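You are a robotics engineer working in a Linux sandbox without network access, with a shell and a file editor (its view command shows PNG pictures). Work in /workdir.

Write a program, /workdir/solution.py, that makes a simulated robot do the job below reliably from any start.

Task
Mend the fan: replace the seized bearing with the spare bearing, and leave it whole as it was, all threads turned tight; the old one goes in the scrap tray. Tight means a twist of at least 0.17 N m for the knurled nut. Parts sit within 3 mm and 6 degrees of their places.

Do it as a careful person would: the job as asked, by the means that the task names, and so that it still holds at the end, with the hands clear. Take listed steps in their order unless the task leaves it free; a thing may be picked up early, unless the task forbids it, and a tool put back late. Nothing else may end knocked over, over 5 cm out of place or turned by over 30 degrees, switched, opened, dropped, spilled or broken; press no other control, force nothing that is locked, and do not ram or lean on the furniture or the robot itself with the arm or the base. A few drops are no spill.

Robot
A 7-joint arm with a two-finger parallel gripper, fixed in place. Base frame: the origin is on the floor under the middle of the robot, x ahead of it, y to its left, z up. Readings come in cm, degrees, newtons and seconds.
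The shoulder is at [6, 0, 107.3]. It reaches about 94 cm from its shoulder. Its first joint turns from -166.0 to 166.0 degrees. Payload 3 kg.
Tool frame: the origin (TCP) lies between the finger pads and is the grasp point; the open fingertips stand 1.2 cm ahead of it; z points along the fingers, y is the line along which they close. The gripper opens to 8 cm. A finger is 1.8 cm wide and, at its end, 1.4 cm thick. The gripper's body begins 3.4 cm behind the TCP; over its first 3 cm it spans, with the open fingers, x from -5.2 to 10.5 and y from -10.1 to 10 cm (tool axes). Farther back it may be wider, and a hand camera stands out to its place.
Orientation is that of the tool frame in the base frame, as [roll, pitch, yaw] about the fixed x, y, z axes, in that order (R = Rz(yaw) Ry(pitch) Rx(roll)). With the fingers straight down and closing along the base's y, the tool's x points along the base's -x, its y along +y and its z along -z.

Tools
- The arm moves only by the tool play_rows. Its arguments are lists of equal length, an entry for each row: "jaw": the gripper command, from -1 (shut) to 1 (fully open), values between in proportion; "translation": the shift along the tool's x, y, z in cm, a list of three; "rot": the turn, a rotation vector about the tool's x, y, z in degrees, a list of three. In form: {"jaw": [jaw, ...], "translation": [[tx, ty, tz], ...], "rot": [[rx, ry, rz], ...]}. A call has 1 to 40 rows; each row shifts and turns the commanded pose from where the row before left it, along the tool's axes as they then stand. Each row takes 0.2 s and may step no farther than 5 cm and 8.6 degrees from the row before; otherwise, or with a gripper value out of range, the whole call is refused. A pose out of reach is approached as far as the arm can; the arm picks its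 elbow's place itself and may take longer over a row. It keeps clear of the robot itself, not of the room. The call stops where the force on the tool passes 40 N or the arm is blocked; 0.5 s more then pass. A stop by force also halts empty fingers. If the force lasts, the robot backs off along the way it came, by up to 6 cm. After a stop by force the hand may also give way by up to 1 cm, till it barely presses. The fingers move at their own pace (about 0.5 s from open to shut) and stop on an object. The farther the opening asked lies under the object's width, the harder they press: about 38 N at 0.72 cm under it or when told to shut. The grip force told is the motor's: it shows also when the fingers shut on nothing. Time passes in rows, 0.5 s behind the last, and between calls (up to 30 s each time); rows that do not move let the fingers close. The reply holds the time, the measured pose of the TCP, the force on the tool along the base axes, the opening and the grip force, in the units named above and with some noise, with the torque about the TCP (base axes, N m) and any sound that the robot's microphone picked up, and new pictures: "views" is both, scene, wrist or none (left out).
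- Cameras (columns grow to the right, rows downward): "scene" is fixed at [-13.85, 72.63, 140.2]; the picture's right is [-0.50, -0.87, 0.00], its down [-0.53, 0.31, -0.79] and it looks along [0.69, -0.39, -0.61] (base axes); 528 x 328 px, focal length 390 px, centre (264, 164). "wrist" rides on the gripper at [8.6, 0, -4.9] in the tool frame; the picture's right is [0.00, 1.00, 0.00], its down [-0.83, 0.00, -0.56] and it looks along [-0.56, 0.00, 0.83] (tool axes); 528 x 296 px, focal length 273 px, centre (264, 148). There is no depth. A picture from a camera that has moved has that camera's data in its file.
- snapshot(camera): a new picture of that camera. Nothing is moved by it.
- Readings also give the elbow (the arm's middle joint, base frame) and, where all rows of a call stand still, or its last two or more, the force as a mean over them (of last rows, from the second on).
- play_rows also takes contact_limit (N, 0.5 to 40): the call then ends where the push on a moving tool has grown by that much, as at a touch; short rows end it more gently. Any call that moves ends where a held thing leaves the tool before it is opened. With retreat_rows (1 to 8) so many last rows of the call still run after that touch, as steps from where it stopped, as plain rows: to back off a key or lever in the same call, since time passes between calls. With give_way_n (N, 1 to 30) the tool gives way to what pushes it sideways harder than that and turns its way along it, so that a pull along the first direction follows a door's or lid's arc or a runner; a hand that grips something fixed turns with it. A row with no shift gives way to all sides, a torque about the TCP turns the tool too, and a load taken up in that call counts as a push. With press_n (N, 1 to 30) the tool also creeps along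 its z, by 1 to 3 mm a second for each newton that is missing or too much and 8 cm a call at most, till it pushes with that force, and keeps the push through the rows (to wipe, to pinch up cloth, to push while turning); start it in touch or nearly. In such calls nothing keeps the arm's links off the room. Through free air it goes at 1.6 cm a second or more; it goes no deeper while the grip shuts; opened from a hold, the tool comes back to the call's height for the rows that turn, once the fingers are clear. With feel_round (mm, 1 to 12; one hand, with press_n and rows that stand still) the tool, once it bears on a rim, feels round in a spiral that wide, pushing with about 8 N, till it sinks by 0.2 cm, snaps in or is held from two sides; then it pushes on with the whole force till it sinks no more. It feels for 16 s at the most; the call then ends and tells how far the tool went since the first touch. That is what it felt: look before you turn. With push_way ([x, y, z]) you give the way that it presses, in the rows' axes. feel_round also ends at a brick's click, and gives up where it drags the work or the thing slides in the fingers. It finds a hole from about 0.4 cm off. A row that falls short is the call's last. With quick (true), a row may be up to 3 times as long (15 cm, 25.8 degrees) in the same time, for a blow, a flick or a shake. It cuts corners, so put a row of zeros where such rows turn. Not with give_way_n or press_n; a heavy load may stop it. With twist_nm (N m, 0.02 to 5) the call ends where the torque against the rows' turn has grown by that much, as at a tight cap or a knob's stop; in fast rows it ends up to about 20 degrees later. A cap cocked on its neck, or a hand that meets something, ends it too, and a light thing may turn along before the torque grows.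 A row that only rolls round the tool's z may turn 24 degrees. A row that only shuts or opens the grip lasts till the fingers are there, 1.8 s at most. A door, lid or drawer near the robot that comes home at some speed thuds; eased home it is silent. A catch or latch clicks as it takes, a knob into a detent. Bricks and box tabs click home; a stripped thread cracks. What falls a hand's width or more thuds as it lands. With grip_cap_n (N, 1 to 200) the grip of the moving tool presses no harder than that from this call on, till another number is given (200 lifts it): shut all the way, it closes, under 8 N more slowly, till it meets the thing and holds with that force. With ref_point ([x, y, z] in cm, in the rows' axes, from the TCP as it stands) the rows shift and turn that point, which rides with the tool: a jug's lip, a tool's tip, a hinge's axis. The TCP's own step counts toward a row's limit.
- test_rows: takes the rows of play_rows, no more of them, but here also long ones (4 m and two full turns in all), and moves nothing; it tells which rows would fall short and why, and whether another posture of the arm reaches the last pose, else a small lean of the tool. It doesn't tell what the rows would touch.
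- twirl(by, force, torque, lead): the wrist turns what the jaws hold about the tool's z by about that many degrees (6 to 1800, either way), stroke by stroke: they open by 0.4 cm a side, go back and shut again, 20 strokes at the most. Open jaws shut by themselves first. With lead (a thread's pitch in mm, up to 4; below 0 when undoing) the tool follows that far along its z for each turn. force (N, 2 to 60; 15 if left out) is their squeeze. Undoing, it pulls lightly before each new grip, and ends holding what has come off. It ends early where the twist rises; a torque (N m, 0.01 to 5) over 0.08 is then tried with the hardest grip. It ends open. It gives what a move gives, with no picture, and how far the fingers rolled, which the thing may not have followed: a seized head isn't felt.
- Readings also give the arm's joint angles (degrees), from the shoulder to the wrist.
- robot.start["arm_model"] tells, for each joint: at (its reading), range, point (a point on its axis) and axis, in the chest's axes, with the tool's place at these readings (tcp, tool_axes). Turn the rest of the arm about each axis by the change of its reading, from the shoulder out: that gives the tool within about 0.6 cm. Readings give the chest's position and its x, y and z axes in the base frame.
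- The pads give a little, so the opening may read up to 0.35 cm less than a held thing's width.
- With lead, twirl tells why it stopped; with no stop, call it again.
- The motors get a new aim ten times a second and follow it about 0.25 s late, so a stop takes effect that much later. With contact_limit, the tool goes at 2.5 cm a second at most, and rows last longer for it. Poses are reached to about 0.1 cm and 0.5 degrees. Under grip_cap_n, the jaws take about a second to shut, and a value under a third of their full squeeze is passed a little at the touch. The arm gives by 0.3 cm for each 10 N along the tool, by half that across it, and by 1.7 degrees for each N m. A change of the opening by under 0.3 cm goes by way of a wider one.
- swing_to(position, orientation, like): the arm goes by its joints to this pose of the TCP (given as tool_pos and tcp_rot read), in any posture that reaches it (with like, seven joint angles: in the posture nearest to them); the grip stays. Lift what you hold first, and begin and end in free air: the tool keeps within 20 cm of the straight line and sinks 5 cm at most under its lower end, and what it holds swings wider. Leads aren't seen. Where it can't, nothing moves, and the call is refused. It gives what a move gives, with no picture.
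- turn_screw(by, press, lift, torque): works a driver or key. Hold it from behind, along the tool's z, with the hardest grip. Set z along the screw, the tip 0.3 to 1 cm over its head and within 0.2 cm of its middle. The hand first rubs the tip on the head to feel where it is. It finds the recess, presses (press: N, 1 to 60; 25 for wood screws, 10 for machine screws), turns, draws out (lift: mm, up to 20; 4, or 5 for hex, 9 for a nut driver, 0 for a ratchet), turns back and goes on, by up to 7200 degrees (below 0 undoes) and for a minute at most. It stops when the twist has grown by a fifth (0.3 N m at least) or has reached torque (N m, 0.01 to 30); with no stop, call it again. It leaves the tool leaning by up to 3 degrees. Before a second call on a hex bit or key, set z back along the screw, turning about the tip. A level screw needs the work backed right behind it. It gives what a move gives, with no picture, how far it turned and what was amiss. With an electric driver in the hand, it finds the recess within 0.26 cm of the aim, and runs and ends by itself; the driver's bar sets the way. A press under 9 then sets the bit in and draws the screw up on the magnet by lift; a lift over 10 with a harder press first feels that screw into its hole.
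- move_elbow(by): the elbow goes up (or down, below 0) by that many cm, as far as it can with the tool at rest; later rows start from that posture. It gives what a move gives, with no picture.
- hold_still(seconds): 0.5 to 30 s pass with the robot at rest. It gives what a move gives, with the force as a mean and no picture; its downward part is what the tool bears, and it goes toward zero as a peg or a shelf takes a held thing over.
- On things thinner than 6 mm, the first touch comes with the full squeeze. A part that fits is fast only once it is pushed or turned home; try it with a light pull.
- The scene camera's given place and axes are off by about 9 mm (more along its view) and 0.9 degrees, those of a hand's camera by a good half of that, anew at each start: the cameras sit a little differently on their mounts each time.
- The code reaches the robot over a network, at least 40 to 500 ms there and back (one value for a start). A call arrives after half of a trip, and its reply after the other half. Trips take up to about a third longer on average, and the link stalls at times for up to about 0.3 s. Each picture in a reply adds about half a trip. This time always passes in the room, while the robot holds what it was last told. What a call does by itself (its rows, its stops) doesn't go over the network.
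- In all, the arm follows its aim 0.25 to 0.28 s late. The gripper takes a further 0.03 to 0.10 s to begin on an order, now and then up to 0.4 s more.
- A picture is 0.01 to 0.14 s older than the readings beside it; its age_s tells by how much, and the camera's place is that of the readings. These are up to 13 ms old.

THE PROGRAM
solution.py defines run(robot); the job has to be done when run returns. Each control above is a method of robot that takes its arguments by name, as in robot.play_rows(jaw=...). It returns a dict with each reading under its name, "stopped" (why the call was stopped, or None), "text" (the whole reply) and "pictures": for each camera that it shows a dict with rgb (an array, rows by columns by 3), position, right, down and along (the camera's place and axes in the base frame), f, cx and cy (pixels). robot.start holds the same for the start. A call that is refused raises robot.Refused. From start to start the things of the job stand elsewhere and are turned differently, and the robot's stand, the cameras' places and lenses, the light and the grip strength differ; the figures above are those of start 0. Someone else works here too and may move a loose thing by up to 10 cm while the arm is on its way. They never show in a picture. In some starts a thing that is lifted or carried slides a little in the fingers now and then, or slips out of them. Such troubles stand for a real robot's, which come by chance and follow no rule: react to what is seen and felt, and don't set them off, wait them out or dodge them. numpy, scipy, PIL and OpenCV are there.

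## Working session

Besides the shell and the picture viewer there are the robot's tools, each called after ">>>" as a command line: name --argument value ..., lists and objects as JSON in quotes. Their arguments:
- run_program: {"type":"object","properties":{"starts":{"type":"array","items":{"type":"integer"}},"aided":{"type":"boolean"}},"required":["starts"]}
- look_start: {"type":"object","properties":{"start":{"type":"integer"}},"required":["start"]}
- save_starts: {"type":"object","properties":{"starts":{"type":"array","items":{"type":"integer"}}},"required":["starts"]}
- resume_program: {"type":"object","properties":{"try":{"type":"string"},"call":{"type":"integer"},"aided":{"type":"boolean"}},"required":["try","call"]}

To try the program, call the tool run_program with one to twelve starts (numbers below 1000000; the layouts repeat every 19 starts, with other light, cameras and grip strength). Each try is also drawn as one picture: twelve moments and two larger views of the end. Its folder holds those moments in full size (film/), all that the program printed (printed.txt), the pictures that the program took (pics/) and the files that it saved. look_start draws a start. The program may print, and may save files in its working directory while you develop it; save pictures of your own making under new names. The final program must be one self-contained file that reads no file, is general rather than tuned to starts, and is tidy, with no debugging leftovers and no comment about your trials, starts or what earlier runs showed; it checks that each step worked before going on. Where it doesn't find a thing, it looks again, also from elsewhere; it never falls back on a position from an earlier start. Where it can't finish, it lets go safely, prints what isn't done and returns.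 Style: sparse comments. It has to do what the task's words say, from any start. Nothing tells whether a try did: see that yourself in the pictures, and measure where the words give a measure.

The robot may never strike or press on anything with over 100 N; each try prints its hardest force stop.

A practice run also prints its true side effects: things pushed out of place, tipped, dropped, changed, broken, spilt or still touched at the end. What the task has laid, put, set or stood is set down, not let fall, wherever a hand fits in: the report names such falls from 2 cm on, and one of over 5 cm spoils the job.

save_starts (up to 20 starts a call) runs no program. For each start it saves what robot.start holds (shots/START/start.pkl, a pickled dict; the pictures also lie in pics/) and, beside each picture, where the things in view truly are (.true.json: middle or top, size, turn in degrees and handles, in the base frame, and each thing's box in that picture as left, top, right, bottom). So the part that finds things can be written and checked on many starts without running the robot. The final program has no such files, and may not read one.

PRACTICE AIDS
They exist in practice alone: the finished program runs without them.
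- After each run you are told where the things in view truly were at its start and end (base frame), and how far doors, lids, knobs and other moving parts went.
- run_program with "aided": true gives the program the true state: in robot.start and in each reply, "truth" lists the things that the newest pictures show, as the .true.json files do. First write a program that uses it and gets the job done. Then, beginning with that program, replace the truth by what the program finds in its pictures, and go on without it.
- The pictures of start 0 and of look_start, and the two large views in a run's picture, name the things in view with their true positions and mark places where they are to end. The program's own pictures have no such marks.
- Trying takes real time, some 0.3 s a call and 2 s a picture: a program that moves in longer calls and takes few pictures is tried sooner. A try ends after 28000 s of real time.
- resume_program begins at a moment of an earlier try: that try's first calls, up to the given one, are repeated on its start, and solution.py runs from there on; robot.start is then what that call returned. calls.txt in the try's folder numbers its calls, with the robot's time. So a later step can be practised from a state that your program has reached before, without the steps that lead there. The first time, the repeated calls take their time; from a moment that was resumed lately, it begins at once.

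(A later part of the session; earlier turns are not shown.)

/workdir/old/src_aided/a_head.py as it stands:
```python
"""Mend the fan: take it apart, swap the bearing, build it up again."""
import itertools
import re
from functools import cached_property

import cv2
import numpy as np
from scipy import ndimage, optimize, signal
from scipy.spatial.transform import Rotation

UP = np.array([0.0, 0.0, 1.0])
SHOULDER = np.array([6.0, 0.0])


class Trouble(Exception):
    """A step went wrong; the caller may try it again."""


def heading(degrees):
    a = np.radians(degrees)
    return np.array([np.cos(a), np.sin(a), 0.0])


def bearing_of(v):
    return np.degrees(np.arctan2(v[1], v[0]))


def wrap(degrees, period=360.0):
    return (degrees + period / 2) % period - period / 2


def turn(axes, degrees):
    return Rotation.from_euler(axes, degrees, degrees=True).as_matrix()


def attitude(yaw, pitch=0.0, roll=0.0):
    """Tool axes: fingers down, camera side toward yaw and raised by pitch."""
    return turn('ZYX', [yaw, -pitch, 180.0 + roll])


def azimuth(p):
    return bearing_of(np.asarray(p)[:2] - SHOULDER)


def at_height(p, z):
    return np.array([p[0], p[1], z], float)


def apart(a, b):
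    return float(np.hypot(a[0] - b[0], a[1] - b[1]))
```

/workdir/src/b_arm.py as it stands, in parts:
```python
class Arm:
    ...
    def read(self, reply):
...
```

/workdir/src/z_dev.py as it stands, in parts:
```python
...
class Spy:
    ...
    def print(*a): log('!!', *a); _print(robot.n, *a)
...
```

```bash
cd /workdir && wc -l src/* clean.py solution.py && cat mk.sh && cat src/z_dev.py
```

```text
    51 src/a_head.py
   111 src/b_arm.py
   220 src/c_eye.py
   231 src/d_shape.py
   165 src/e_bench.py
   188 src/g_hands.py
   233 src/gg_looks.py
   369 src/h_job.py
    20 src/y_run.py
    78 src/z_dev.py
  1588 clean.py
  1667 solution.py
  4921 total
cat src/a_head.py src/b_arm.py src/c_eye.py src/d_shape.py src/e_bench.py src/g_hands.py src/gg_looks.py src/h_job.py src/y_run.py > clean.py
if [ "$1" = clean ]; then cp clean.py solution.py; else cat clean.py src/z_dev.py exp.py > solution.py; fi
python3 -m pyflakes clean.py 2>/dev/null; python3 -c "import solution"


import pickle, time, sys, traceback, copy
np.set_printoptions(precision=2, suppress=True, linewidth=170)
def log(*a):
    with open('log.txt', 'a') as f: print(*a, file=f)
def short(r):
    drop = ('joint angles', 'elbow', 'chest', 'joints allow', 'wrist_force' if 'mean force' in r else '@')
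    t = ' | '.join(l for l in r['text'].split('\n') if not l.startswith(drop))
    for x, y in (('tool_pos', 'p'), ('tcp_rot', 'r'), ('mean force', 'F'), ('wrist_force', 'f'), ('grip_width', 'w'), ('grasp_force', 'g'), ('moment', 'M'), ('time', 't'), ("; the commanded pose now lies on the row's line, as far along as the tool got", ''), ('the force on the tool changed by as much as was asked', 'TOUCH')): t = t.replace(x, y)
    return t
def stack():
    f = sys._getframe(2); out = []
    while f and len(out) < 9:
        n = f.f_code.co_name
        if n not in ('call', 'note', 'play', 'move', 'go', 'travel', 'look', 'shift', '<listcomp>', '<lambda>', 'run', 'snap', 'glance') and 'Job' in globals() and any(n in vars(c) for c in (Job, Looks, Hands)): out.append(n)
        f = f.f_back
    return '<'.join(out[:3])
class Spy:
    def __init__(s, robot):
        s.state = lambda: None; s._r = robot; s.start = robot.start; s.Refused = robot.Refused; s.n = 0; s.meta = []; s.last = ''; s.note(robot.start)
    def note(s, r):
        if 'wrist' in (r.get('pictures') or {}):
            s.meta.append(dict(state=s.state(), n=s.n, tag=stack(), cam={k: v for k, v in r['pictures']['wrist'].items() if k != 'rgb'}, png=cv2.imencode('.png', r['pictures']['wrist']['rgb'])[1], reply={k: v for k, v in r.items() if k not in ('pictures', 'arm_model')}))
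    def __getattr__(s, name):
        def call(**k):
            st = stack()
            if st != s.last: log('>', st); s.last = st
            r = getattr(s._r, name)(**k); s.n += 1
            if name == 'test_rows': log(s.n, 'test', r['text'][:200].replace('\n', ' | ')); return r
            s.note(r)
            o = {a: b for a, b in k.items() if a not in ('jaw', 'translation', 'rot', 'ref_point') and not (isinstance(b, str) and b == 'none')}
            log(s.n, len(k.get('jaw', ())), o or '', short(r), '#%d' % (len(s.meta) - 1) if 'wrist' in (r.get('pictures') or {}) else '')
            return r
        return call
    def save(s):
        pickle.dump(s.meta, open('meta.pkl', 'wb'))
def _pose(p): return None if p is None else (np.array(p.p), np.array(p.R), float(p.score))
def _dump(job):
    b = job.bench
    return dict(mount=job.mount.x.copy(), table=b.table, motor=_pose(b.motor), tray=_pose(b.tray), board=b.board and dict(vars(b.board)), edges=b.edges,
                parts=[dict(place=p.place, pose=_pose(p.pose), in_hand=_pose(p.in_hand), home_turn=p.home_turn, held_at=p.held_at) for p in b.parts])
def _restore(job, d):
    b = job.bench; P = lambda t: None if t is None else Pose(*t)
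    job.mount.x = np.array(d['mount']); b.table = d['table']; b.motor = P(d['motor']); b.tray = P(d['tray']); b.edges = d['edges']
    if d['board']: b.board = Board.__new__(Board); vars(b.board).update(d['board'])
    for p, e in zip(b.parts, d['parts']): p.place, p.pose, p.in_hand, p.home_turn, p.held_at = e['place'], P(e['pose']), P(e['in_hand']), e['home_turn'], e['held_at']
def _fmt(x):
    if isinstance(x, Pose): return f'{x.p} t{x.turn:.1f} tilt{x.tilt:.0f} s{x.score:.2f}'
    if isinstance(x, Part): return f'{x.kind}/{x.place} {_fmt(x.pose)}' + (f' ih{x.in_hand.p} s' if x.place == 'hand' else '')
    if isinstance(x, list): return '[' + ', '.join(_fmt(y) for y in x[:4]) + ']'
    return f'{x:.2f}' if isinstance(x, float) else str(x)
def _trace(cls, name, show):
    f = getattr(cls, name)
    def w(self, *a, **k):
        t = time.time(); r = f(self, *a, **k); log('*', name, show(self, a, r), f'{time.time() - t:.0f}s' if time.time() - t > 5 else ''); return r
    setattr(cls, name, w)
_trace(Looks, 'place_motor', lambda s, a, r: f'{r} {_fmt(s.bench.motor)}')
for _n in ('lift_of', 'see_part', 'see_held', 'look_closer', 'search', 'candidates'): _trace(Looks, _n, lambda s, a, r: f'{_fmt(r)} | {_fmt(a[0])}')
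_trace(Looks, 'spot_impeller', lambda s, a, r: _fmt(r))
_trace(Looks, 'find_tray', lambda s, a, r: _fmt(s.bench.tray))
_trace(Looks, 'survey', lambda s, a, r: f'table {s.bench.table:.2f} mount {s.mount.x} spare {_fmt(s.spare)} edges {[(round(bearing_of(n)), round(o - n @ s.bench.motor.p[:2])) for n, o in s.bench.edges]} board {s.bench.board is not None}')
_trace(Job, 'bring', lambda s, a, r: _fmt(s.bench.motor))
_trace(Job, 'tighten', lambda s, a, r: f"{r} {s.arm.reply['moment']} {s.arm.stopped}")
_run, _Job, _print = run, Job, print
def run(robot):
    global Job, print
    robot = Spy(robot); keep = []
    def print(*a): log('!!', *a); _print(robot.n, *a)
    def make(r):
        global Job
        Job = _Job; job = _Job(r); robot.state = lambda: _dump(job); keep.append(job)
        if 'SETUP' in globals(): SETUP(job)
        return job
    Job = make
    try: _run(robot)
    except Exception: print(traceback.format_exc()[-900:])
    finally: robot.save()
```

```bash
cd /workdir && python3 - <<'E'
s=open('src/z_dev.py').read()
s=s.replace("with open('log.txt', 'a') as f: print(*a, file=f)","with open('log.txt', 'a') as f: f.write(' '.join(map(str, a)) + '\\n')")
open('src/z_dev.py','w').write(s)
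E
sh mk.sh; cat src/a_head.py src/b_arm.py src/c_eye.py
```

```text
"""Mend the fan: take it apart, swap the bearing, build it up again."""
import itertools
import re
from contextlib import suppress
from functools import cached_property

import cv2
import numpy as np
from scipy import ndimage, optimize, signal
from scipy.spatial.transform import Rotation

UP = np.array([0.0, 0.0, 1.0])
SHOULDER, SHOULDER_HEIGHT = np.array([6.0, 0.0]), 107.0


class Trouble(Exception):
    """A step went wrong; the caller may try it again."""


def heading(degrees):
    a = np.radians(degrees)
    return np.array([np.cos(a), np.sin(a), 0.0])


def bearing_of(v):
    return np.degrees(np.arctan2(v[1], v[0]))


def wrap(degrees, period=360.0):
    return (degrees + period / 2) % period - period / 2


def turn(axes, degrees):
    return Rotation.from_euler(axes, degrees, degrees=True).as_matrix()


def attitude(yaw, pitch=0.0, roll=0.0):
    """Tool axes: fingers down, camera side toward yaw and raised by pitch."""
    return turn('ZYX', [yaw, -pitch, 180.0 + roll])


def azimuth(p):
    return bearing_of(np.asarray(p)[:2] - SHOULDER)


def at_height(p, z):
    return np.array([p[0], p[1], z], float)


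def apart(a, b):
    return float(np.hypot(a[0] - b[0], a[1] - b[1]))


class Arm:
    """Moves of the hand, in the base frame, on top of play_rows."""

    TWIST = (-100.0, 185.0)  # what the last joint allows, from 'camera toward the robot'

    def __init__(self, robot):
        self.robot = robot
        self.sounds = []
        self.read(robot.start)
        self.opening = self.width

    def read(self, reply):
        self.reply = reply
        self.p = np.array(reply['tool_pos'], float)
        self.R = turn('xyz', reply['tcp_rot'])
        self.width = reply['grip_width']
        self.stopped = reply['stopped']
        self.force = np.array(reply.get('mean force') or reply['wrist_force'], float)
        self.sounds += re.findall(r'[a-z]+', str(reply.get('heard') or ''))
        yaw, pitch, roll = Rotation.from_matrix(self.R).as_euler('ZYX', degrees=True)
        guess = azimuth(self.p) + 180.0 - reply['joint angles'][6]
        self.angles = np.array([guess + wrap(yaw - guess), -pitch, wrap(roll - 180.0)])
        return reply

    def play(self, shifts, turns, openings=None, **options):
        openings = [self.opening] * len(shifts) if openings is None else openings
        self.opening = openings[-1]
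        return self.read(self.robot.play_rows(
            jaw=[float(np.clip(w / 4.0 - 1.0, -1.0, 1.0)) for w in openings],
            translation=np.asarray(shifts, float).tolist(),
            rot=np.asarray(turns, float).tolist(), **options))

    def unwrapped(self, p, yaw):
        middle = azimuth(p) + 180.0 + np.mean(self.TWIST)
        return middle + wrap(yaw - middle)

    def twist(self, p, yaw):
        return self.unwrapped(p, yaw) - azimuth(p) - 180.0

    def allows(self, p, yaw, swing=0.0):
        return self.TWIST[0] + swing <= self.twist(p, yaw) <= self.TWIST[1] - swing

    @staticmethod
    def rows(p0, angles0, p1, angles1, step, turn_step=8.0):
        n = int(max(1, np.ceil(np.linalg.norm(p1 - p0) / step),
                    np.ceil(np.linalg.norm(angles1 - angles0) / turn_step)))
        axes = [attitude(*(angles0 + (angles1 - angles0) * i / n)) for i in range(n + 1)]
        shifts = [R.T @ (p1 - p0) / n for R in axes[:-1]]
        turns = [Rotation.from_matrix(a.T @ b).as_rotvec(degrees=True) for a, b in zip(axes, axes[1:])]
        return shifts, turns

    def move(self, p, yaw=None, pitch=0.0, roll=0.0, step=4.0, rest=0, **options):
        """Straight to a pose; False if something cut the move short."""
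        p = np.asarray(p, float)
        angles = self.angles if yaw is None else np.array([self.unwrapped(p, yaw), pitch, roll])
        shifts, turns = self.rows(self.p, self.angles, p, angles, step, 7.5)
        shifts += [np.zeros(3)] * rest
        turns += [np.zeros(3)] * rest
        views = options.pop('views', 'none')
        for i in range(0, len(shifts), 40):
            last = i + 40 >= len(shifts)
            self.play(shifts[i:i + 40], turns[i:i + 40], views=views if last else 'none', **options)
            if self.stopped or 'out of reach' in self.reply['text']:
                return False
        return True

    def shift(self, by, step=1.0, rest=0, **options):
        """A step from the commanded pose, which keeps whatever push there is."""
        by = np.asarray(by, float)
        n = int(np.clip(np.ceil(np.linalg.norm(by) / step), 1, 40 - rest))
        self.play([self.R.T @ by / n] * n + [np.zeros(3)] * rest, np.zeros((n + rest, 3)), **options)
        return not self.stopped

    def settle(self, p, within=0.05, height=0.1, tries=6):
        """Work the joints' stiction out until the tool reads p."""
        for _ in range(tries):
            miss = p - self.p
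            if np.hypot(*miss[:2]) <= within and abs(miss[2]) <= height:
                return True
            self.shift(miss * 0.75)
        return apart(p, self.p) <= 2 * within

    def grip(self, opening, force=None, rest=1):
        options = {} if force is None else {'grip_cap_n': force}
        self.play(np.zeros((rest, 3)), np.zeros((rest, 3)), [opening] * rest, **options)
        return self.width

    @property
    def contorted(self):
        return abs(self.reply['joint angles'][2]) > 50.0

    def straighten(self):
        """Bring the elbow back over the line from the shoulder to the hand."""
        like = [azimuth(self.p), 10.0, 0.0, self.reply['joint angles'][3], 0.0, 55.0, -self.twist(self.p, self.angles[0])]
        with suppress(self.robot.Refused):
            self.read(self.robot.swing_to(position=self.p.tolist(), orientation=list(self.reply['tcp_rot']),
                                          like=[float(angle) for angle in like]))

    def could(self, poses):
        """Whether the arm can pass through these (position, yaw, pitch) in turn."""
        shifts, turns = [], []
        p, angles = self.p, self.angles
        for goal, yaw, pitch in poses:
            aim = np.array([self.unwrapped(goal, yaw), pitch, 0.0])
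            more = self.rows(p, angles, goal, aim, 4.0, 12.0)
            shifts, turns, p, angles = shifts + more[0], turns + more[1], goal, aim
        reply = self.robot.test_rows(jaw=[self.opening / 4.0 - 1.0] * len(shifts),
                                     translation=np.array(shifts).tolist(), rot=np.array(turns).tolist())
        return 'every row is in reach' in reply['text']


LENS = np.array([[0.0, -0.8264, -0.5631], [1.0, 0.0, 0.0], [0.0, -0.5631, 0.8264]])  # camera axes in the tool


def sample(image, uv):
    """Bilinear values at pixel places of any shape."""
    flat = uv.reshape(-1, 2).astype(np.float32)
    n = len(flat)
    grid = np.resize(flat, (-(-n // 512), 512, 2))
    values = cv2.remap(image, grid, None, cv2.INTER_LINEAR, borderMode=cv2.BORDER_REPLICATE)
    return values.reshape(-1, *image.shape[2:])[:n].reshape(uv.shape[:-1] + image.shape[2:])


def summit(profile):
    i = int(np.argmax(profile[1:-1])) + 1
    a, b, c = profile[i - 1:i + 2]
    return i + float(np.clip(0.5 * (a - c) / min(a - 2 * b + c, -1e-9), -1, 1))


class Mount:
    """Where the hand camera truly sits on the tool."""

    def __init__(self):
        self.x = np.array([8.6, 0.0, -4.93, 0.0, 0.0, 0.0])

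    @staticmethod
    def axes(x):
        return LENS @ Rotation.from_rotvec(x[3:], degrees=True).as_matrix()

    def calibrate(self, views):
        """Fit the mount to features shared by the views and to the open fingertips."""
        first, second, a, b = matched_rays(views)
        if len(a) < 40:
            raise Trouble('too little texture in view to calibrate the hand camera')
        tools = np.array([v.p for v in views])
        axes = np.array([v.R for v in views])
        f, centre = views[0].f, views[0].centre
        tips = fingertip_marks(views)

        def epipolar(x):
            c, r = tools + axes @ x[:3], axes @ self.axes(x)
            base = c[second] - c[first]
            ra, rb = np.einsum('nij,nj->ni', r[first], a), np.einsum('nij,nj->ni', r[second], b)
            la = np.einsum('nji,nj->ni', r[first], np.cross(base, rb))[:, :2]
            lb = np.einsum('nji,nj->ni', r[second], np.cross(base, ra))[:, :2]
            return f * np.sum(ra * np.cross(base, rb), 1) / np.sqrt(np.sum(la ** 2 + lb ** 2, 1) + 1e-9)

        def fingers(x):
            marks = np.array([[-0.68, -4.018, 1.124], [0.5, -4.6, 1.238], [-0.68, 4.018, 1.124], [0.5, 4.6, 1.238]])
            q = (marks - x[:3]) @ self.axes(x)
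            return (f * q[:, :2] / q[:, 2:] + centre)[range(4), [0, 1, 0, 1]] - tips

        x = self.x
        for gate, scale in ((20.0, 3.0), (4.0, 1.0), (1.5, 0.3)):
            good = np.abs(epipolar(x)) < gate

            def misfit(x):
                e = epipolar(x)[good] / scale
                e = np.sign(e) * np.sqrt(np.log1p(e ** 2)) * scale
                return np.concatenate([e, 2.5 * fingers(x), 0.05 * (x - self.x)])
            x = optimize.least_squares(misfit, x).x
        if good.sum() < 30 or np.abs(fingers(x)).max() > 2.5:
            raise Trouble('the hand camera would not calibrate')
        self.x = x
        return triangulate(views, first[good], second[good], a[good], b[good])


def matched_rays(views):
    pairs = []
    for (i, one), (j, other) in itertools.combinations(enumerate(views), 2):
        (ra, da), (rb, db) = one.features, other.features
        if min(len(ra), len(rb)) > 5 and np.linalg.norm(one.c - other.c) > 3.0:
            pairs += [(i, j, *ra[m.queryIdx], *rb[m.trainIdx]) for m, rival in cv2.BFMatcher().knnMatch(da, db, k=2)
                      if m.distance < 0.8 * rival.distance]
    pairs = np.array(pairs).reshape(-1, 8)
    return pairs[:, 0].astype(int), pairs[:, 1].astype(int), pairs[:, 2:5], pairs[:, 5:]


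def triangulate(views, first, second, a, b):
    c, r = np.array([v.c for v in views]), np.array([v.axes for v in views])
    a, b = np.einsum('nij,nj->ni', r[first], a), np.einsum('nij,nj->ni', r[second], b)
    normal = np.cross(a, b)
    square = np.sum(normal ** 2, 1)
    along = np.sum(np.cross(c[second] - c[first], b) * normal, 1) / np.maximum(square, 1e-9)
    sound = (square > 0.03 * np.sum(a ** 2, 1) * np.sum(b ** 2, 1)) & (along > 5)
    return (c[first] + along[:, None] * a)[sound]


def fingertip_marks(views):
    """Inner column and top row of the left and of the right pad."""
    grey = np.mean([v.rgb.mean(2) for v in views if v.width > 7.8], 0)
    top_of_band, columns = int(0.66 * len(grey)), grey.shape[1]
    marks = []
    for side in (1, -1):
        half = ndimage.gaussian_filter(grey[top_of_band:, ::side][:, :columns // 2], 0.7)
        labels, count = ndimage.label(half < 0.55 * np.median(half[:15, 100:]))
        if not count:
            raise Trouble('the fingertips are not to be seen')
        rows, cols = np.nonzero(labels == 1 + np.argmax(np.bincount(labels.ravel())[1:]))
        top = max(rows.min(), 5)
        inner = int(np.clip(cols[rows < top + 45].max(), 30, columns // 2 - 8))
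        down, across = np.gradient(half)
        row = top - 5 + np.mean([summit(-down[top - 5:top + 6, c]) for c in range(inner - 24, inner - 11)])
        edge = [summit(across[r, inner - 6:inner + 6]) for r in range(top + 12, min(top + 34, len(half)))]
        column = inner - 6 + ndimage.uniform_filter1d(np.array(edge), 5).max()
        marks += [column if side > 0 else columns - 1 - column, top_of_band + row]
    return np.array(marks)


class View:
    """A picture of the hand camera, placed by the tool's pose and the mount."""

    def __init__(self, reply, mount):
        picture = reply['pictures']['wrist']
        self.mount = mount
        self.rgb = np.asarray(picture['rgb'], np.uint8)
        self.f = picture['f']
        self.centre = np.array([picture['cx'], picture['cy']]) - 0.5
        self.p = np.array(reply['tool_pos'], float)
        self.R = np.array([picture['right'], picture['down'], picture['along']], float).T @ LENS.T
        self.width = reply['grip_width']

    @property
    def c(self):
        return self.p + self.R @ self.mount.x[:3]

    @property
    def axes(self):
        return self.R @ Mount.axes(self.mount.x)

    def project(self, points):
        q = (np.asarray(points, float) - self.c) @ self.axes
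        return self.f * q[..., :2] / np.maximum(q[..., 2:], 0.05) + self.centre

    def outline(self, solids, grow=0):
        """Mask of convex solids, each given by its corners."""
        mask = np.zeros(self.rgb.shape[:2], np.uint8)
        for corners in solids:
            cv2.fillConvexPoly(mask, cv2.convexHull(np.clip(self.project(corners), -4e3, 4e3).round().astype(np.int32)), 1)
        return cv2.dilate(mask, np.ones((2 * grow + 1,) * 2, np.uint8)) > 0

    @cached_property
    def clear(self):
        """1 where the picture shows neither a finger nor its own border."""
        sections = ((1.25, 0.65, 1.5), (0.8, 0.95, 1.7), (-1.0, 1.1, 2.1), (-2.2, 1.2, 3.4))
        fingers = [np.array([[x, side * (self.width / 2 + y), z] for z, half, thick in pair
                             for x in (-half, half) for y in (0.0, thick)]) @ self.R.T + self.p
                   for side in (-1, 1) for pair in zip(sections, sections[1:])]
        clear = ~self.outline(fingers, 3)
        clear[:2], clear[-2:], clear[:, :2], clear[:, -2:] = False, False, False, False
        return clear.astype(np.float32)

    @cached_property
    def features(self):
        grey = cv2.cvtColor(self.rgb, cv2.COLOR_RGB2GRAY)
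        mask = np.full(grey.shape, 255, np.uint8)
        mask[int(0.7 * len(grey)):, 60:200] = mask[int(0.7 * len(grey)):, -200:-60] = 0
        sift = cv2.SIFT_create(1500, contrastThreshold=0.02, enable_precise_upscale=True)
        keys, looks = sift.detectAndCompute(grey, mask)
        if not keys:
            return np.zeros((0, 3)), None
        uv = (np.array([k.pt for k in keys]) - self.centre) / self.f
        return np.c_[uv, np.ones(len(uv))], np.sqrt(looks / looks.sum(1, keepdims=True))

    @cached_property
    def tone(self):
        """Log brightness, redness and blueness: shade and colour cast only add to these."""
        r, g, b = np.log(self.rgb.astype(np.float32) + 10.0).transpose(2, 0, 1)
        return np.dstack([(r + g + b) / 3, r - g, b - g])

    @cached_property
    def slopes(self):
        return slopes(self.tone, 0.8)

    @cached_property
    def faint(self):
        """The slope of an edge that just stands out from the picture's noise."""
        return 0.012 + 2.0 * np.percentile(np.sqrt(sum(np.sum(g ** 2, -1) for g in self.slopes)), 30)

    def plan(self, grid, z, hidden=()):
        """The picture laid out on a level, and where that is valid."""
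        uv = self.project(np.dstack([grid, np.full(grid.shape[:2], z)]))
        seen = sample(self.clear * ~self.outline(hidden), uv) > 0.99
        return sample(self.tone, uv), seen


class RoomView(View):
    """A picture of the fixed camera."""

    c = axes = None

    def __init__(self, picture):
        self.rgb = np.asarray(picture['rgb'], np.uint8)
        self.f = picture['f']
        self.centre = np.array([picture['cx'], picture['cy']]) - 0.5
        self.c = np.array(picture['position'], float)
        self.axes = np.array([picture['right'], picture['down'], picture['along']], float).T
        self.clear = np.pad(np.ones(np.subtract(self.rgb.shape[:2], 4), np.float32), 2)


def square_grid(centre, half, cell):
    steps = np.arange(-half, half + cell / 2, cell)
    return np.dstack(np.meshgrid(centre[0] + steps, centre[1] + steps))


def slopes(image, blur):
    smooth = cv2.GaussianBlur(image, (0, 0), blur)
    return cv2.Sobel(smooth, -1, 1, 0, ksize=1, scale=0.5), cv2.Sobel(smooth, -1, 0, 1, ksize=1, scale=0.5)


def grain(image, blur, faint):
    """Edges as complex numbers: twice the normal's angle, and a length from 0 (flat) to 1."""
    gx, gy = slopes(image, blur)
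    g = gx + 1j * gy
    return (np.sum(g * g, -1) / (np.sum(np.abs(g) ** 2, -1) + faint ** 2)).astype(np.complex64)


def correlate(field, kernel):
    return signal.fftconvolve(field, np.conj(kernel[::-1, ::-1]), 'same').real
```

```bash
cd /workdir && cat src/d_shape.py src/e_bench.py
```

```text
def post(foot, radius, height):
    return np.array([foot + radius * heading(a) + z * UP for a in range(0, 360, 30) for z in (0.0, height)])


class Shape:
    """A thing made of upright drums and level bars, with further rings and lines drawn on it."""

    def __init__(self, drums=(), bars=(), rings=(), lines=(), level=0.0, radius=0.0, period=0):
        self.level, self.radius, self.period = level, radius, period  # of its outline from above
        self.drums = list(drums)  # x, radius, bottom, top
        self.bars = list(bars)  # direction, from, to, half width, bottom, top
        self.rings = list(rings)  # x, radius, height
        self.lines = [np.array(line, float) for line in lines]

    def carrying(self, other, x, z):
        return Shape(self.drums + [(a + x, r, low + z, high + z) for a, r, low, high in other.drums],
                     self.bars + [(*bar[:4], bar[4] + z, bar[5] + z) for bar in other.bars],
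                     self.rings + [(a + x, r, h + z) for a, r, h in other.rings],
                     self.lines + [line + (x, 0.0, z) for line in other.lines], self.level, self.radius, self.period)

    @cached_property
    def corners(self):
        rims = [post(np.array([x, 0.0, low]), r, high - low) for x, r, low, high in self.drums]
        return np.concatenate(rims + self.lines)

    def edges(self, eye, spacing):
        """Points on the edges that are in sight from the eye, and the edges' directions there."""
        lines = list(self.lines)
        rings = self.rings + [(x, r, z) for x, r, *ends in self.drums for z in ends]
        for x, r, low, high in self.drums:
            way = eye[:2] - (x, 0.0)
            spread = np.degrees(np.arccos(min(r / max(np.linalg.norm(way), 1e-6), 1.0)))
            for side in (-1, 1):
                foot = r * heading(bearing_of(way) + side * spread) + (x, 0.0, 0.0)
                lines.append(np.array([foot + low * UP, foot + high * UP]))
        for way, near, far, half, *ends in self.bars:
            lines += [np.array([(near, -half, z), (far, -half, z), (far, half, z), (near, half, z)]) @ turn('z', way).T
                      for z in ends]
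        points, ways = [], []
        for x, r, z in rings:
            a = np.linspace(0, 2 * np.pi, max(8, int(2 * np.pi * r / spacing)), endpoint=False)
            points.append(np.c_[x + r * np.cos(a), r * np.sin(a), np.full(len(a), z)])
            ways.append(np.c_[-np.sin(a), np.cos(a), np.zeros(len(a))])
        for a, b in (pair for line in lines for pair in zip(line, line[1:])):
            n = max(1, int(np.linalg.norm(b - a) / spacing))
            points.append(a + np.outer((np.arange(n) + 0.5) / n, b - a))
            ways.append(np.tile((b - a) / np.linalg.norm(b - a), (n, 1)))
        points, ways = np.concatenate(points), np.concatenate(ways)
        shown = ~self.hides(points, eye)
        return points[shown], ways[shown]

    def hides(self, points, eye, skin=0.04):
        rays = eye - points
        rays[np.abs(rays) < 1e-6] = 1e-6
        hidden = np.zeros(len(points), bool)
        for x, r, low, high in self.drums:
            enter, leave = np.sort([(low + skin - points[:, 2]) / rays[:, 2], (high - skin - points[:, 2]) / rays[:, 2]], 0)
            off, enter = points[:, :2] - (x, 0.0), np.maximum(enter, 0.0)
            nearest = np.clip(-np.sum(off * rays[:, :2], 1) / np.sum(rays[:, :2] ** 2, 1), enter, leave)
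            hidden |= (enter < leave) & (np.hypot(*(off + nearest[:, None] * rays[:, :2]).T) < r - skin)
        for way, near, far, half, low, high in self.bars:
            axes = turn('z', way)
            sides = np.array([(near + skin, skin - half, low + skin), (far - skin, half - skin, high - skin)])
            enter, leave = np.sort((sides[:, None] - points @ axes) / (rays @ axes), 0)
            hidden |= np.maximum(enter.max(1), 0.0) < leave.min(1)
        return hidden


class Pose:
    """Where a shape stands, and how well the pictures bear that out (0 to 1)."""

    def __init__(self, p, R=0.0, score=0.0):
        self.p = np.array(p, float)
        self.R = turn('z', R) if np.isscalar(R) else R
        self.score = score

    @property
    def turn(self):
        return bearing_of(self.R[:, 0])

    @property
    def tilt(self):
        return np.degrees(np.arccos(np.clip(self.R[2, 2], -1.0, 1.0)))


def edge_hits(shape, pose, view, reach, hidden):
    """For points of the shape's edges: how they move with the pose, and the picture's edges beside them."""
    eye = (view.c - pose.p) @ pose.R
    points, ways = shape.edges(eye, 3.0 * np.linalg.norm(eye) / view.f)
    points, ways = points @ pose.R.T + pose.p, ways @ pose.R.T
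    uv = view.project(points)
    seen = sample(view.clear * ~view.outline(hidden) if hidden else view.clear, uv) > 0.99 if len(uv) else []
    points, ways, uv = points[seen], ways[seen], uv[seen]
    if len(uv) < 5:
        return None
    along = view.project(points + 0.01 * ways) - uv
    along /= np.linalg.norm(along, axis=1, keepdims=True) + 1e-12
    normal = along[:, ::-1] * (1, -1)
    q = (points - view.c) @ view.axes
    moves = (view.f / q[:, 2:] * np.c_[normal, -np.sum(normal * q[:, :2], 1) / q[:, 2]]) @ view.axes.T
    steps = np.arange(-reach - 1.0, reach + 1.1)
    places = uv[:, None] + steps[:, None] * normal[:, None]
    gx, gy = (sample(g, places) for g in view.slopes)
    across, aside = (np.sum((gx * d[:, :1, None] + gy * d[:, 1:, None]) ** 2, -1) for d in (normal, along))
    a, b, c = np.sqrt(across[:, :-2]), np.sqrt(across[:, 1:-1]), np.sqrt(across[:, 2:])
    clarity = np.maximum(across - 3.0 * aside, 0.0) / (across + aside + view.faint ** 2)
    offsets = steps[1:-1] + np.clip(0.5 * (a - c) / np.minimum(a - 2 * b + c, -1e-9), -0.5, 0.5)
    return np.c_[moves, np.radians(np.cross(points - pose.p, moves))], offsets, clarity[:, 1:-1] * (b >= a) * (b > c)


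def fit(shape, views, pose, slack, reaches=(6, 3, 2), hidden=(), frame=np.eye(3)):
    """Slide the shape onto the pictures' edges. slack: how far it may go along and about the frame's axes."""
    span = np.kron(np.eye(2), frame) * slack
    gone = np.zeros(6)
    for reach in reaches:
        hits = [hit for hit in (edge_hits(shape, pose, view, reach, hidden) for view in views) if hit]
        if not hits:
            return Pose(pose.p, pose.R)
        moves, offsets, clarity = (np.concatenate(part) for part in zip(*hits))
        moves, step = moves @ span, np.zeros(6)
        for width in np.geomspace(reach / 2.0, max(reach / 5.0, 0.7), 6):
            weights = clarity * np.exp(-0.5 * ((offsets - (moves @ step)[:, None]) / width) ** 2)
            weights /= (weights.sum(1, keepdims=True) + 0.2) * 4.0 * width ** 2
            step = np.linalg.solve(moves.T @ (moves * weights.sum(1, keepdims=True)) + np.eye(6),
                                   moves.T @ np.sum(weights * offsets, 1) - gone)
        gone += step
        score = np.mean(np.max(clarity * np.exp(-0.5 * (offsets - (moves @ step)[:, None]) ** 2), 1))
        step = span @ step
        pose = Pose(pose.p + step[:3], Rotation.from_rotvec(step[3:], degrees=True).as_matrix() @ pose.R, score)
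    return pose


def edge_plan(views, grid, z, hidden=()):
    """The views' edges on a level, averaged."""
    total, count = np.zeros(grid.shape[:2], np.complex64), np.zeros(grid.shape[:2], np.float32)
    for view in views:
        image, seen = view.plan(grid, z, hidden)
        if seen.any():
            seen = cv2.erode(seen.astype(np.uint8), np.ones((3, 3), np.uint8))
            total, count = total + seen * grain(image, 0.8, 1.3 * view.faint), count + seen
    field = total / (count + 0.5)
    return field - ndimage.gaussian_filter(field, 3.0)


def stencil(points, ways, cell):
    half = int(np.abs(points[:, :2]).max() / cell) + 3
    kernel = np.zeros((2 * half + 1,) * 2, np.complex64)
    column, row = np.round(points[:, :2] / cell).astype(int).T + half
    np.add.at(kernel, (row, column), -(ways[:, 0] + 1j * ways[:, 1]) ** 2 / len(points))
    return kernel


def peaks(response, count, spread):
    """Indices of the highest local maxima."""
    where = np.argwhere(response == ndimage.maximum_filter(response, spread))
    return [tuple(i) for i in where[np.argsort(-response[tuple(where.T)])[:count]]]


def likely_poses(shape, views, centre, half, cell, count=4, hidden=()):
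    """Where about the centre the shape may be standing upright."""
    grid = square_grid(centre, half + shape.radius, cell)
    field = edge_plan(views, grid, centre[2] + shape.level, hidden)
    points, ways = shape.edges(1e3 * UP, cell / 2)
    flat = (np.abs(points[:, 2] - shape.level) < 0.8) & (np.abs(ways[:, 2]) < 0.5)
    turns = np.arange(0.0, shape.period, np.degrees(1.5 * cell / shape.radius)) if shape.period else [0.0]
    responses = np.array([correlate(field, stencil(points[flat] @ turn('z', a).T, ways[flat] @ turn('z', a).T, cell))
                          for a in turns])
    response = responses.max(0) * (np.abs(grid - centre[:2]).max(-1) <= half)
    return [Pose(at_height(grid[i], centre[2]), turns[responses[:, i[0], i[1]].argmax()], response[i])
            for i in peaks(response, count, int(shape.radius / cell) | 1) if response[i] > 0.05]


def tinted_places(tint, views, centre, half, count=4, hidden=()):
    """Where about the centre a small patch stands out from its ground in the given colour."""
    grid = square_grid(centre, half, 0.3)
    total, weight = np.zeros(grid.shape[:2]), np.zeros(grid.shape[:2])
    for view in views:
        image, seen = view.plan(grid, centre[2] + 1.0, hidden)
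        hue, seen = image[..., 1:] @ np.float32(tint), seen.astype(np.float32)
        near, far = (cv2.GaussianBlur(hue * seen, (0, 0), blur) / (cv2.GaussianBlur(seen, (0, 0), blur) + 1e-3)
                     for blur in (2.3, 9.0))
        total, weight = total + (near - far) * seen, weight + seen
    response = total / (weight + 0.5)
    return [Pose(at_height(grid[i], centre[2]), 0.0, response[i]) for i in peaks(response, count, 9) if response[i] > 0.05]


def table_edges(views, middle, hidden):
    """The long straight edges round the middle, as (outward normal, offset)."""
    grid = square_grid(middle, 75.0, 0.5)
    field = edge_plan(views, grid, middle[2], hidden)
    xy, field = grid[np.abs(field) > 0.15] - middle[:2], field[np.abs(field) > 0.15]
    votes = []
    for way in range(360):
        facing = np.maximum((field * np.exp(-2j * np.radians(way))).real - 0.7 * np.abs(field), 0.0)
        beside = np.abs(xy @ heading(way + 90)[:2]) < 45.0
        votes.append(np.histogram(xy @ heading(way)[:2], 70, (0.0, 70.0), weights=facing * beside)[0])
    votes = np.array(votes)
    first = votes.max(1).reshape(4, 90).sum(0).argmax()
    return [(heading(way)[:2], middle[:2] @ heading(way)[:2] + np.argmax(votes[way] > 0.6 * votes[way].max()))
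            for way in range(first, 360, 90) if votes[way].max() > 6.0]


def best(poses):
    return max(poses, key=lambda pose: pose.score, default=Pose(np.zeros(3)))


def ears(half, far, low, high):
    return [(way, 4.2, far, half, low, high) for way in (0, 180)]


def oblong(x, y, z, corner=0.7):
    return ([[(side * x, corner - y, z), (side * x, y - corner, z)] for side in (-1, 1)]
            + [[(corner - x, side * y, z), (x - corner, side * y, z)] for side in (-1, 1)])


BLADE = [(1.9, -23, 0.5), (7.52, -23, 0.5), (7.52, -8.5, 0.87), (7.52, 6, 1.24), (7.52, 20.7, 1.62), (7.52, 35.3, 2.0),
         (4.7, 29.4, 2.0), (1.9, 23.5, 2.0)]
IMPELLER = Shape([(0, 1.88, 0.6, 3.15)], level=1.25, radius=7.6, period=72,
                 lines=[[r * heading(a + 72 * k) + z * UP for r, a, z in BLADE] for k in range(5)])
SHIELD = Shape([(0, 4.5, 0, 0.38), (0, 1.82, 1.1, 2.6)], ears(1.0, 6.3, 0, 0.37),
               [(0, 0.6, 2.6), (5.3, 0.32, 0.37), (-5.3, 0.32, 0.37)], level=0.3, radius=6.4, period=180)
NUT = Shape([(0, 1.14, 0.7, 1.7), (0, 0.55, 0, 0.7)], rings=[(0, 0.27, 1.7), (0, 0.27, 0)], level=1.7, radius=1.2)
OLD_BEARING = Shape([(0, 1.5, 0, 0.9)], rings=[(0, 0.52, 0.9), (0, 0.52, 0)], level=0.9, radius=1.5)
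SPARE_BEARING = Shape([(0, 1.5, 0, 0.9)], rings=[(0, r, z) for r in (0.52, 0.79, 1.21) for z in (0, 0.9)], level=0.9, radius=1.5)
MOTOR = Shape([(0, 4.5, 0.85, 6.2), (0, 0.49, 6.2, 12.46), (5.3, 0.25, 6.2, 7.68), (-5.3, 0.25, 6.2, 7.68)],
              ears(0.93, 6.12, 5.8, 6.15) + [(way, 4.0, 8.9, 0.78, 0, 0.2) for way in (90, 210, 330)],
              level=6.2, radius=6.4, period=180)
ROTOR = Shape(rings=[(0, 4.16, 0), (0, 2.1, 0.07)])
TRAY = Shape(lines=oblong(5.0, 6.5, 2.45) + oblong(4.7, 6.2, 2.45), level=2.45, radius=8.2, period=180)


class Part:
    """A loose part of the fan: its make, and what is known of its whereabouts."""

    # shape, width in the grip, opening, TCP over its underside, underside over the table when built in
    MAKES = {'impeller': (IMPELLER, 3.68, 6.0, 3.4, 10.6),
             'end shield': (SHIELD, 3.74, 5.6, 3.15, 6.2),
             'nut': (NUT, 2.2, 3.5, 1.8, 6.6),
             'seized bearing': (OLD_BEARING, 2.9, 4.3, 1.42, 6.6),
             'spare bearing': (SPARE_BEARING, 2.9, 4.6, 1.42, 6.6)}
    # colour against the table, height of the middle of the gripped band, tilts at which it can rest
    SMALL = {'nut': ((0.2, -1.0), 1.2, (0, 50, 90, 180)),
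             'seized bearing': ((1.0, 0.0), 0.45, (0, 90)),
             'spare bearing': ((-0.4, 0.9), 0.45, (0, 90))}

    def __init__(self, kind, side=0):
        self.kind, self.side = kind, side
        self.shape, self.width, self.opening, self.hang, self.seat = self.MAKES[kind]
        self.tint, self.waist, self.tilts = self.SMALL.get(kind, (None, self.hang - 0.8, (0,)))
        self.radius, self.height = self.shape.radius, self.shape.corners[:, 2].max()
        self.place = 'fan'  # or 'loose' (on its pin), 'hand', 'table', 'lost', 'tray'
        self.pose = None  # where it was last seen
        self.in_hand = None  # its pose in the tool frame
        self.held_at = self.width
        self.home_turn = 0.0  # from the line of the studs

    @property
    def on_fan(self):
        return self.place in ('fan', 'loose')

    def depth(self, R):
        """How far the held part reaches below the TCP with the tool's axes at R."""
        return -((self.shape.corners @ self.in_hand.R.T + self.in_hand.p) @ R[2]).min()

    def resting_poses(self, p):
        for tilt in self.tilts:
            for way in range(0, 360 if tilt % 180 else 1, 30):
                R = turn('ZY', [way, tilt])
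                yield Pose(at_height(p - self.waist * R[:, 2], p[2] - (self.shape.corners @ R[2]).min()), R)


class Bench:
    """The table and what stands on it, for keeping the hand clear."""

    STUD, STUD_TOP, SHAFT_TOP = 5.3, 7.8, 12.6

    def __init__(self, parts):
        self.parts = parts
        self.table = self.motor = self.tray = self.board = None
        self.edges = []

    def seat_of(self, part):
        return self.motor.p + self.motor.R @ (part.side * self.STUD, 0.0, part.seat)

    def assembly(self):
        """The motor with what is on it now, bar the impeller."""
        parts = [part for part in self.parts if part.place == 'fan' and part.shape is not IMPELLER]
        closed = any(part.shape is SHIELD for part in parts)
        shape = MOTOR if closed else MOTOR.carrying(ROTOR, 0.0, 6.2)
        for part in parts:
            if not closed or 'bearing' not in part.kind:
                shape = shape.carrying(part.shape, part.side * self.STUD, part.seat)
        return shape

    def posts(self, but=None):
        """Obstacles as upright cylinders: middle, radius, height."""
        p, R = self.motor.p, self.motor.R
        posts = [(p, 4.6, 6.3), (p, 0.5, self.SHAFT_TOP)]
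        posts += [(p + R @ heading(way) * r, 1.2, 0.3) for way in (90, 210, 330) for r in (5.5, 7.0, 8.2)]
        posts += [(p + side * self.STUD * R[:, 0], *size) for side in (-1, 1) for size in ((1.3, 6.6), (0.3, self.STUD_TOP))]
        if self.tray:
            posts += [(self.tray.p + s * 2.0 * self.tray.R[:, 1], 6.8, 2.5) for s in (-1, 1)]
        for part in self.parts:
            if part is not but and part.place == 'table':
                posts.append((part.pose.p, part.radius, part.height))
            elif part is not but and part.on_fan:
                posts.append((self.seat_of(part), part.radius, part.seat + part.height + 0.8 * (part.place == 'loose')))
        return posts

    def room(self, p, yaw, pitch=0.0, opening=4.0, but=None):
        """The least gap between the hand, with what it holds, and anything on the table."""
        R = attitude(yaw, pitch)
        points = hand_points(opening) @ R.T + p
        girth = np.zeros(len(points))
        if but and but.place == 'hand':
            points = np.vstack([points, at_height(p + R @ but.in_hand.p, p[2] - but.depth(R))])
            girth = np.append(girth, but.radius)
        gaps = [np.maximum(np.hypot(*(points[:, :2] - middle[:2]).T) - radius - girth, points[:, 2] - self.table - height).min()
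                for middle, radius, height in self.posts(but)]
        return min(gaps + [(self.board.gap(points) - girth).min() if self.board else np.inf])

    def screens(self):
        """What may hide a thing on the table, as corners of solids."""
        solids = [post(self.motor.p + 0.8 * UP, 4.6, 6.2), post(self.motor.p + 6.0 * UP, 0.7, 6.7)]
        solids += [post(self.seat_of(part), part.radius, part.height) for part in self.parts if part.on_fan]
        return solids + ([self.board.corners()] if self.board else [])

    def on_table(self, xy, margin):
        inside = np.ones(np.shape(xy)[:-1], bool)
        for normal, offset in self.edges:
            inside &= np.asarray(xy)[..., :2] @ normal < offset - margin
        return inside

    def parking(self, part, start, shun=()):
        """Free places on the table for a part, the handiest first."""
        xy = square_grid(self.motor.p, 42.0, 1.5).reshape(-1, 2)
        reach = np.hypot(*(xy - SHOULDER).T)
        gap = np.min([np.hypot(*(xy - middle[:2]).T) - radius for middle, radius, _ in self.posts(part)]
                     + [np.hypot(*(xy - spot[:2]).T) - 3.0 for spot in shun], 0) - max(part.radius, 3.5)
        if self.board:
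            gap = np.minimum(gap, (xy - self.board.foot[:2]) @ heading(bearing_of(self.board.normal))[:2] - max(part.radius, 4.0))
        free = ((gap > 1.0) & (np.hypot(*(xy - self.motor.p[:2]).T) > max(15.0, 12.0 + part.radius)) & (reach > 33.0) & (reach < 80.0)
                & self.on_table(xy, part.radius + 1.5))
        cost = (np.hypot(*(xy - start[:2]).T) + 4.0 * np.maximum(5.0 - gap, 0) + 0.5 * np.maximum(np.abs(reach - 56.0) - 12.0, 0)
                + 14.0 * ~self.on_table(xy, part.radius + 6.0) + 5.0 * ~self.on_table(xy, part.radius + 11.0))
        return [at_height(spot, self.table) for spot in xy[free][np.argsort(cost[free])]]


def hand_points(opening):
    fingers = [(x, side * (opening / 2 + y), z) for x in (-0.9, 0.9) for side in (-1, 1)
               for y, z in ((0.0, 1.2), (1.4, 1.2), (2.2, -1.0), (3.4, -2.4))]
    body = [(x, y, z) for x in (-2.8, 0.0, 2.8) for y in np.linspace(-10.1, 10.1, 21) for z in (-3.4, -7.0)]
    camera = [(x, y, z) for x in (-5.2, 7.0, 8.7, 10.5) for y in np.linspace(-4.5, 4.5, 7) for z in (-4.0, -8.0)]
    wrist = [7.5 * heading(a) - z * UP for a in range(0, 360, 30) for z in (12.0, 18.0, 24.0, 30.0)]
    return np.array(fingers + body + camera + wrist)


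class Board:
    """The leaflet: a board that leans back, with a prop behind it."""

    WIDTH, HEIGHT = 43.0, 27.0

    def __init__(self, points, table):
        self.foot, self.normal = points.mean(0), np.linalg.svd(points - points.mean(0), full_matrices=False)[2][2]
        self.normal = self.normal * np.sign(self.normal[2])
        self.along = heading(bearing_of(self.normal) + 90)
        self.rise = np.cross(self.normal, self.along)
        self.foot = self.foot - self.rise * (self.foot[2] - table) / self.rise[2]
        low, high = np.percentile((points - self.foot) @ self.along, (1, 99))
        self.span = (min(low, high - self.WIDTH) - 0.5, max(high, low + self.WIDTH) + 0.5)

    @classmethod
    def among(cls, points, table):
        points = points[points[:, 2] > table + 1.0]
        best = np.zeros(len(points), bool)
        rng = np.random.default_rng(0)
        for _ in range(600 if len(points) > 20 else 0):
            a, b, c = points[rng.choice(len(points), 3, replace=False)]
            normal = np.cross(b - a, c - a)
            normal /= np.linalg.norm(normal) + 1e-9
            near = np.abs((points - a) @ normal) < 0.35
            if 0.35 < abs(normal[2]) < 0.8 and near.sum() > best.sum():
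                best = near
        return cls(points[best], table) if best.sum() >= 20 else None

    def gap(self, points):
        d = points - self.foot
        side = d @ self.along
        return np.max([d @ self.normal, self.span[0] - side, side - self.span[1], d[:, 2] - self.HEIGHT], 0)

    def corners(self):
        top = self.rise * self.HEIGHT / self.rise[2]
        return np.array([self.foot + s * self.along + up for s in self.span
                         for up in (0.8 * self.normal * (1, 1, 0), top, top * (1, 1, 0))])
```

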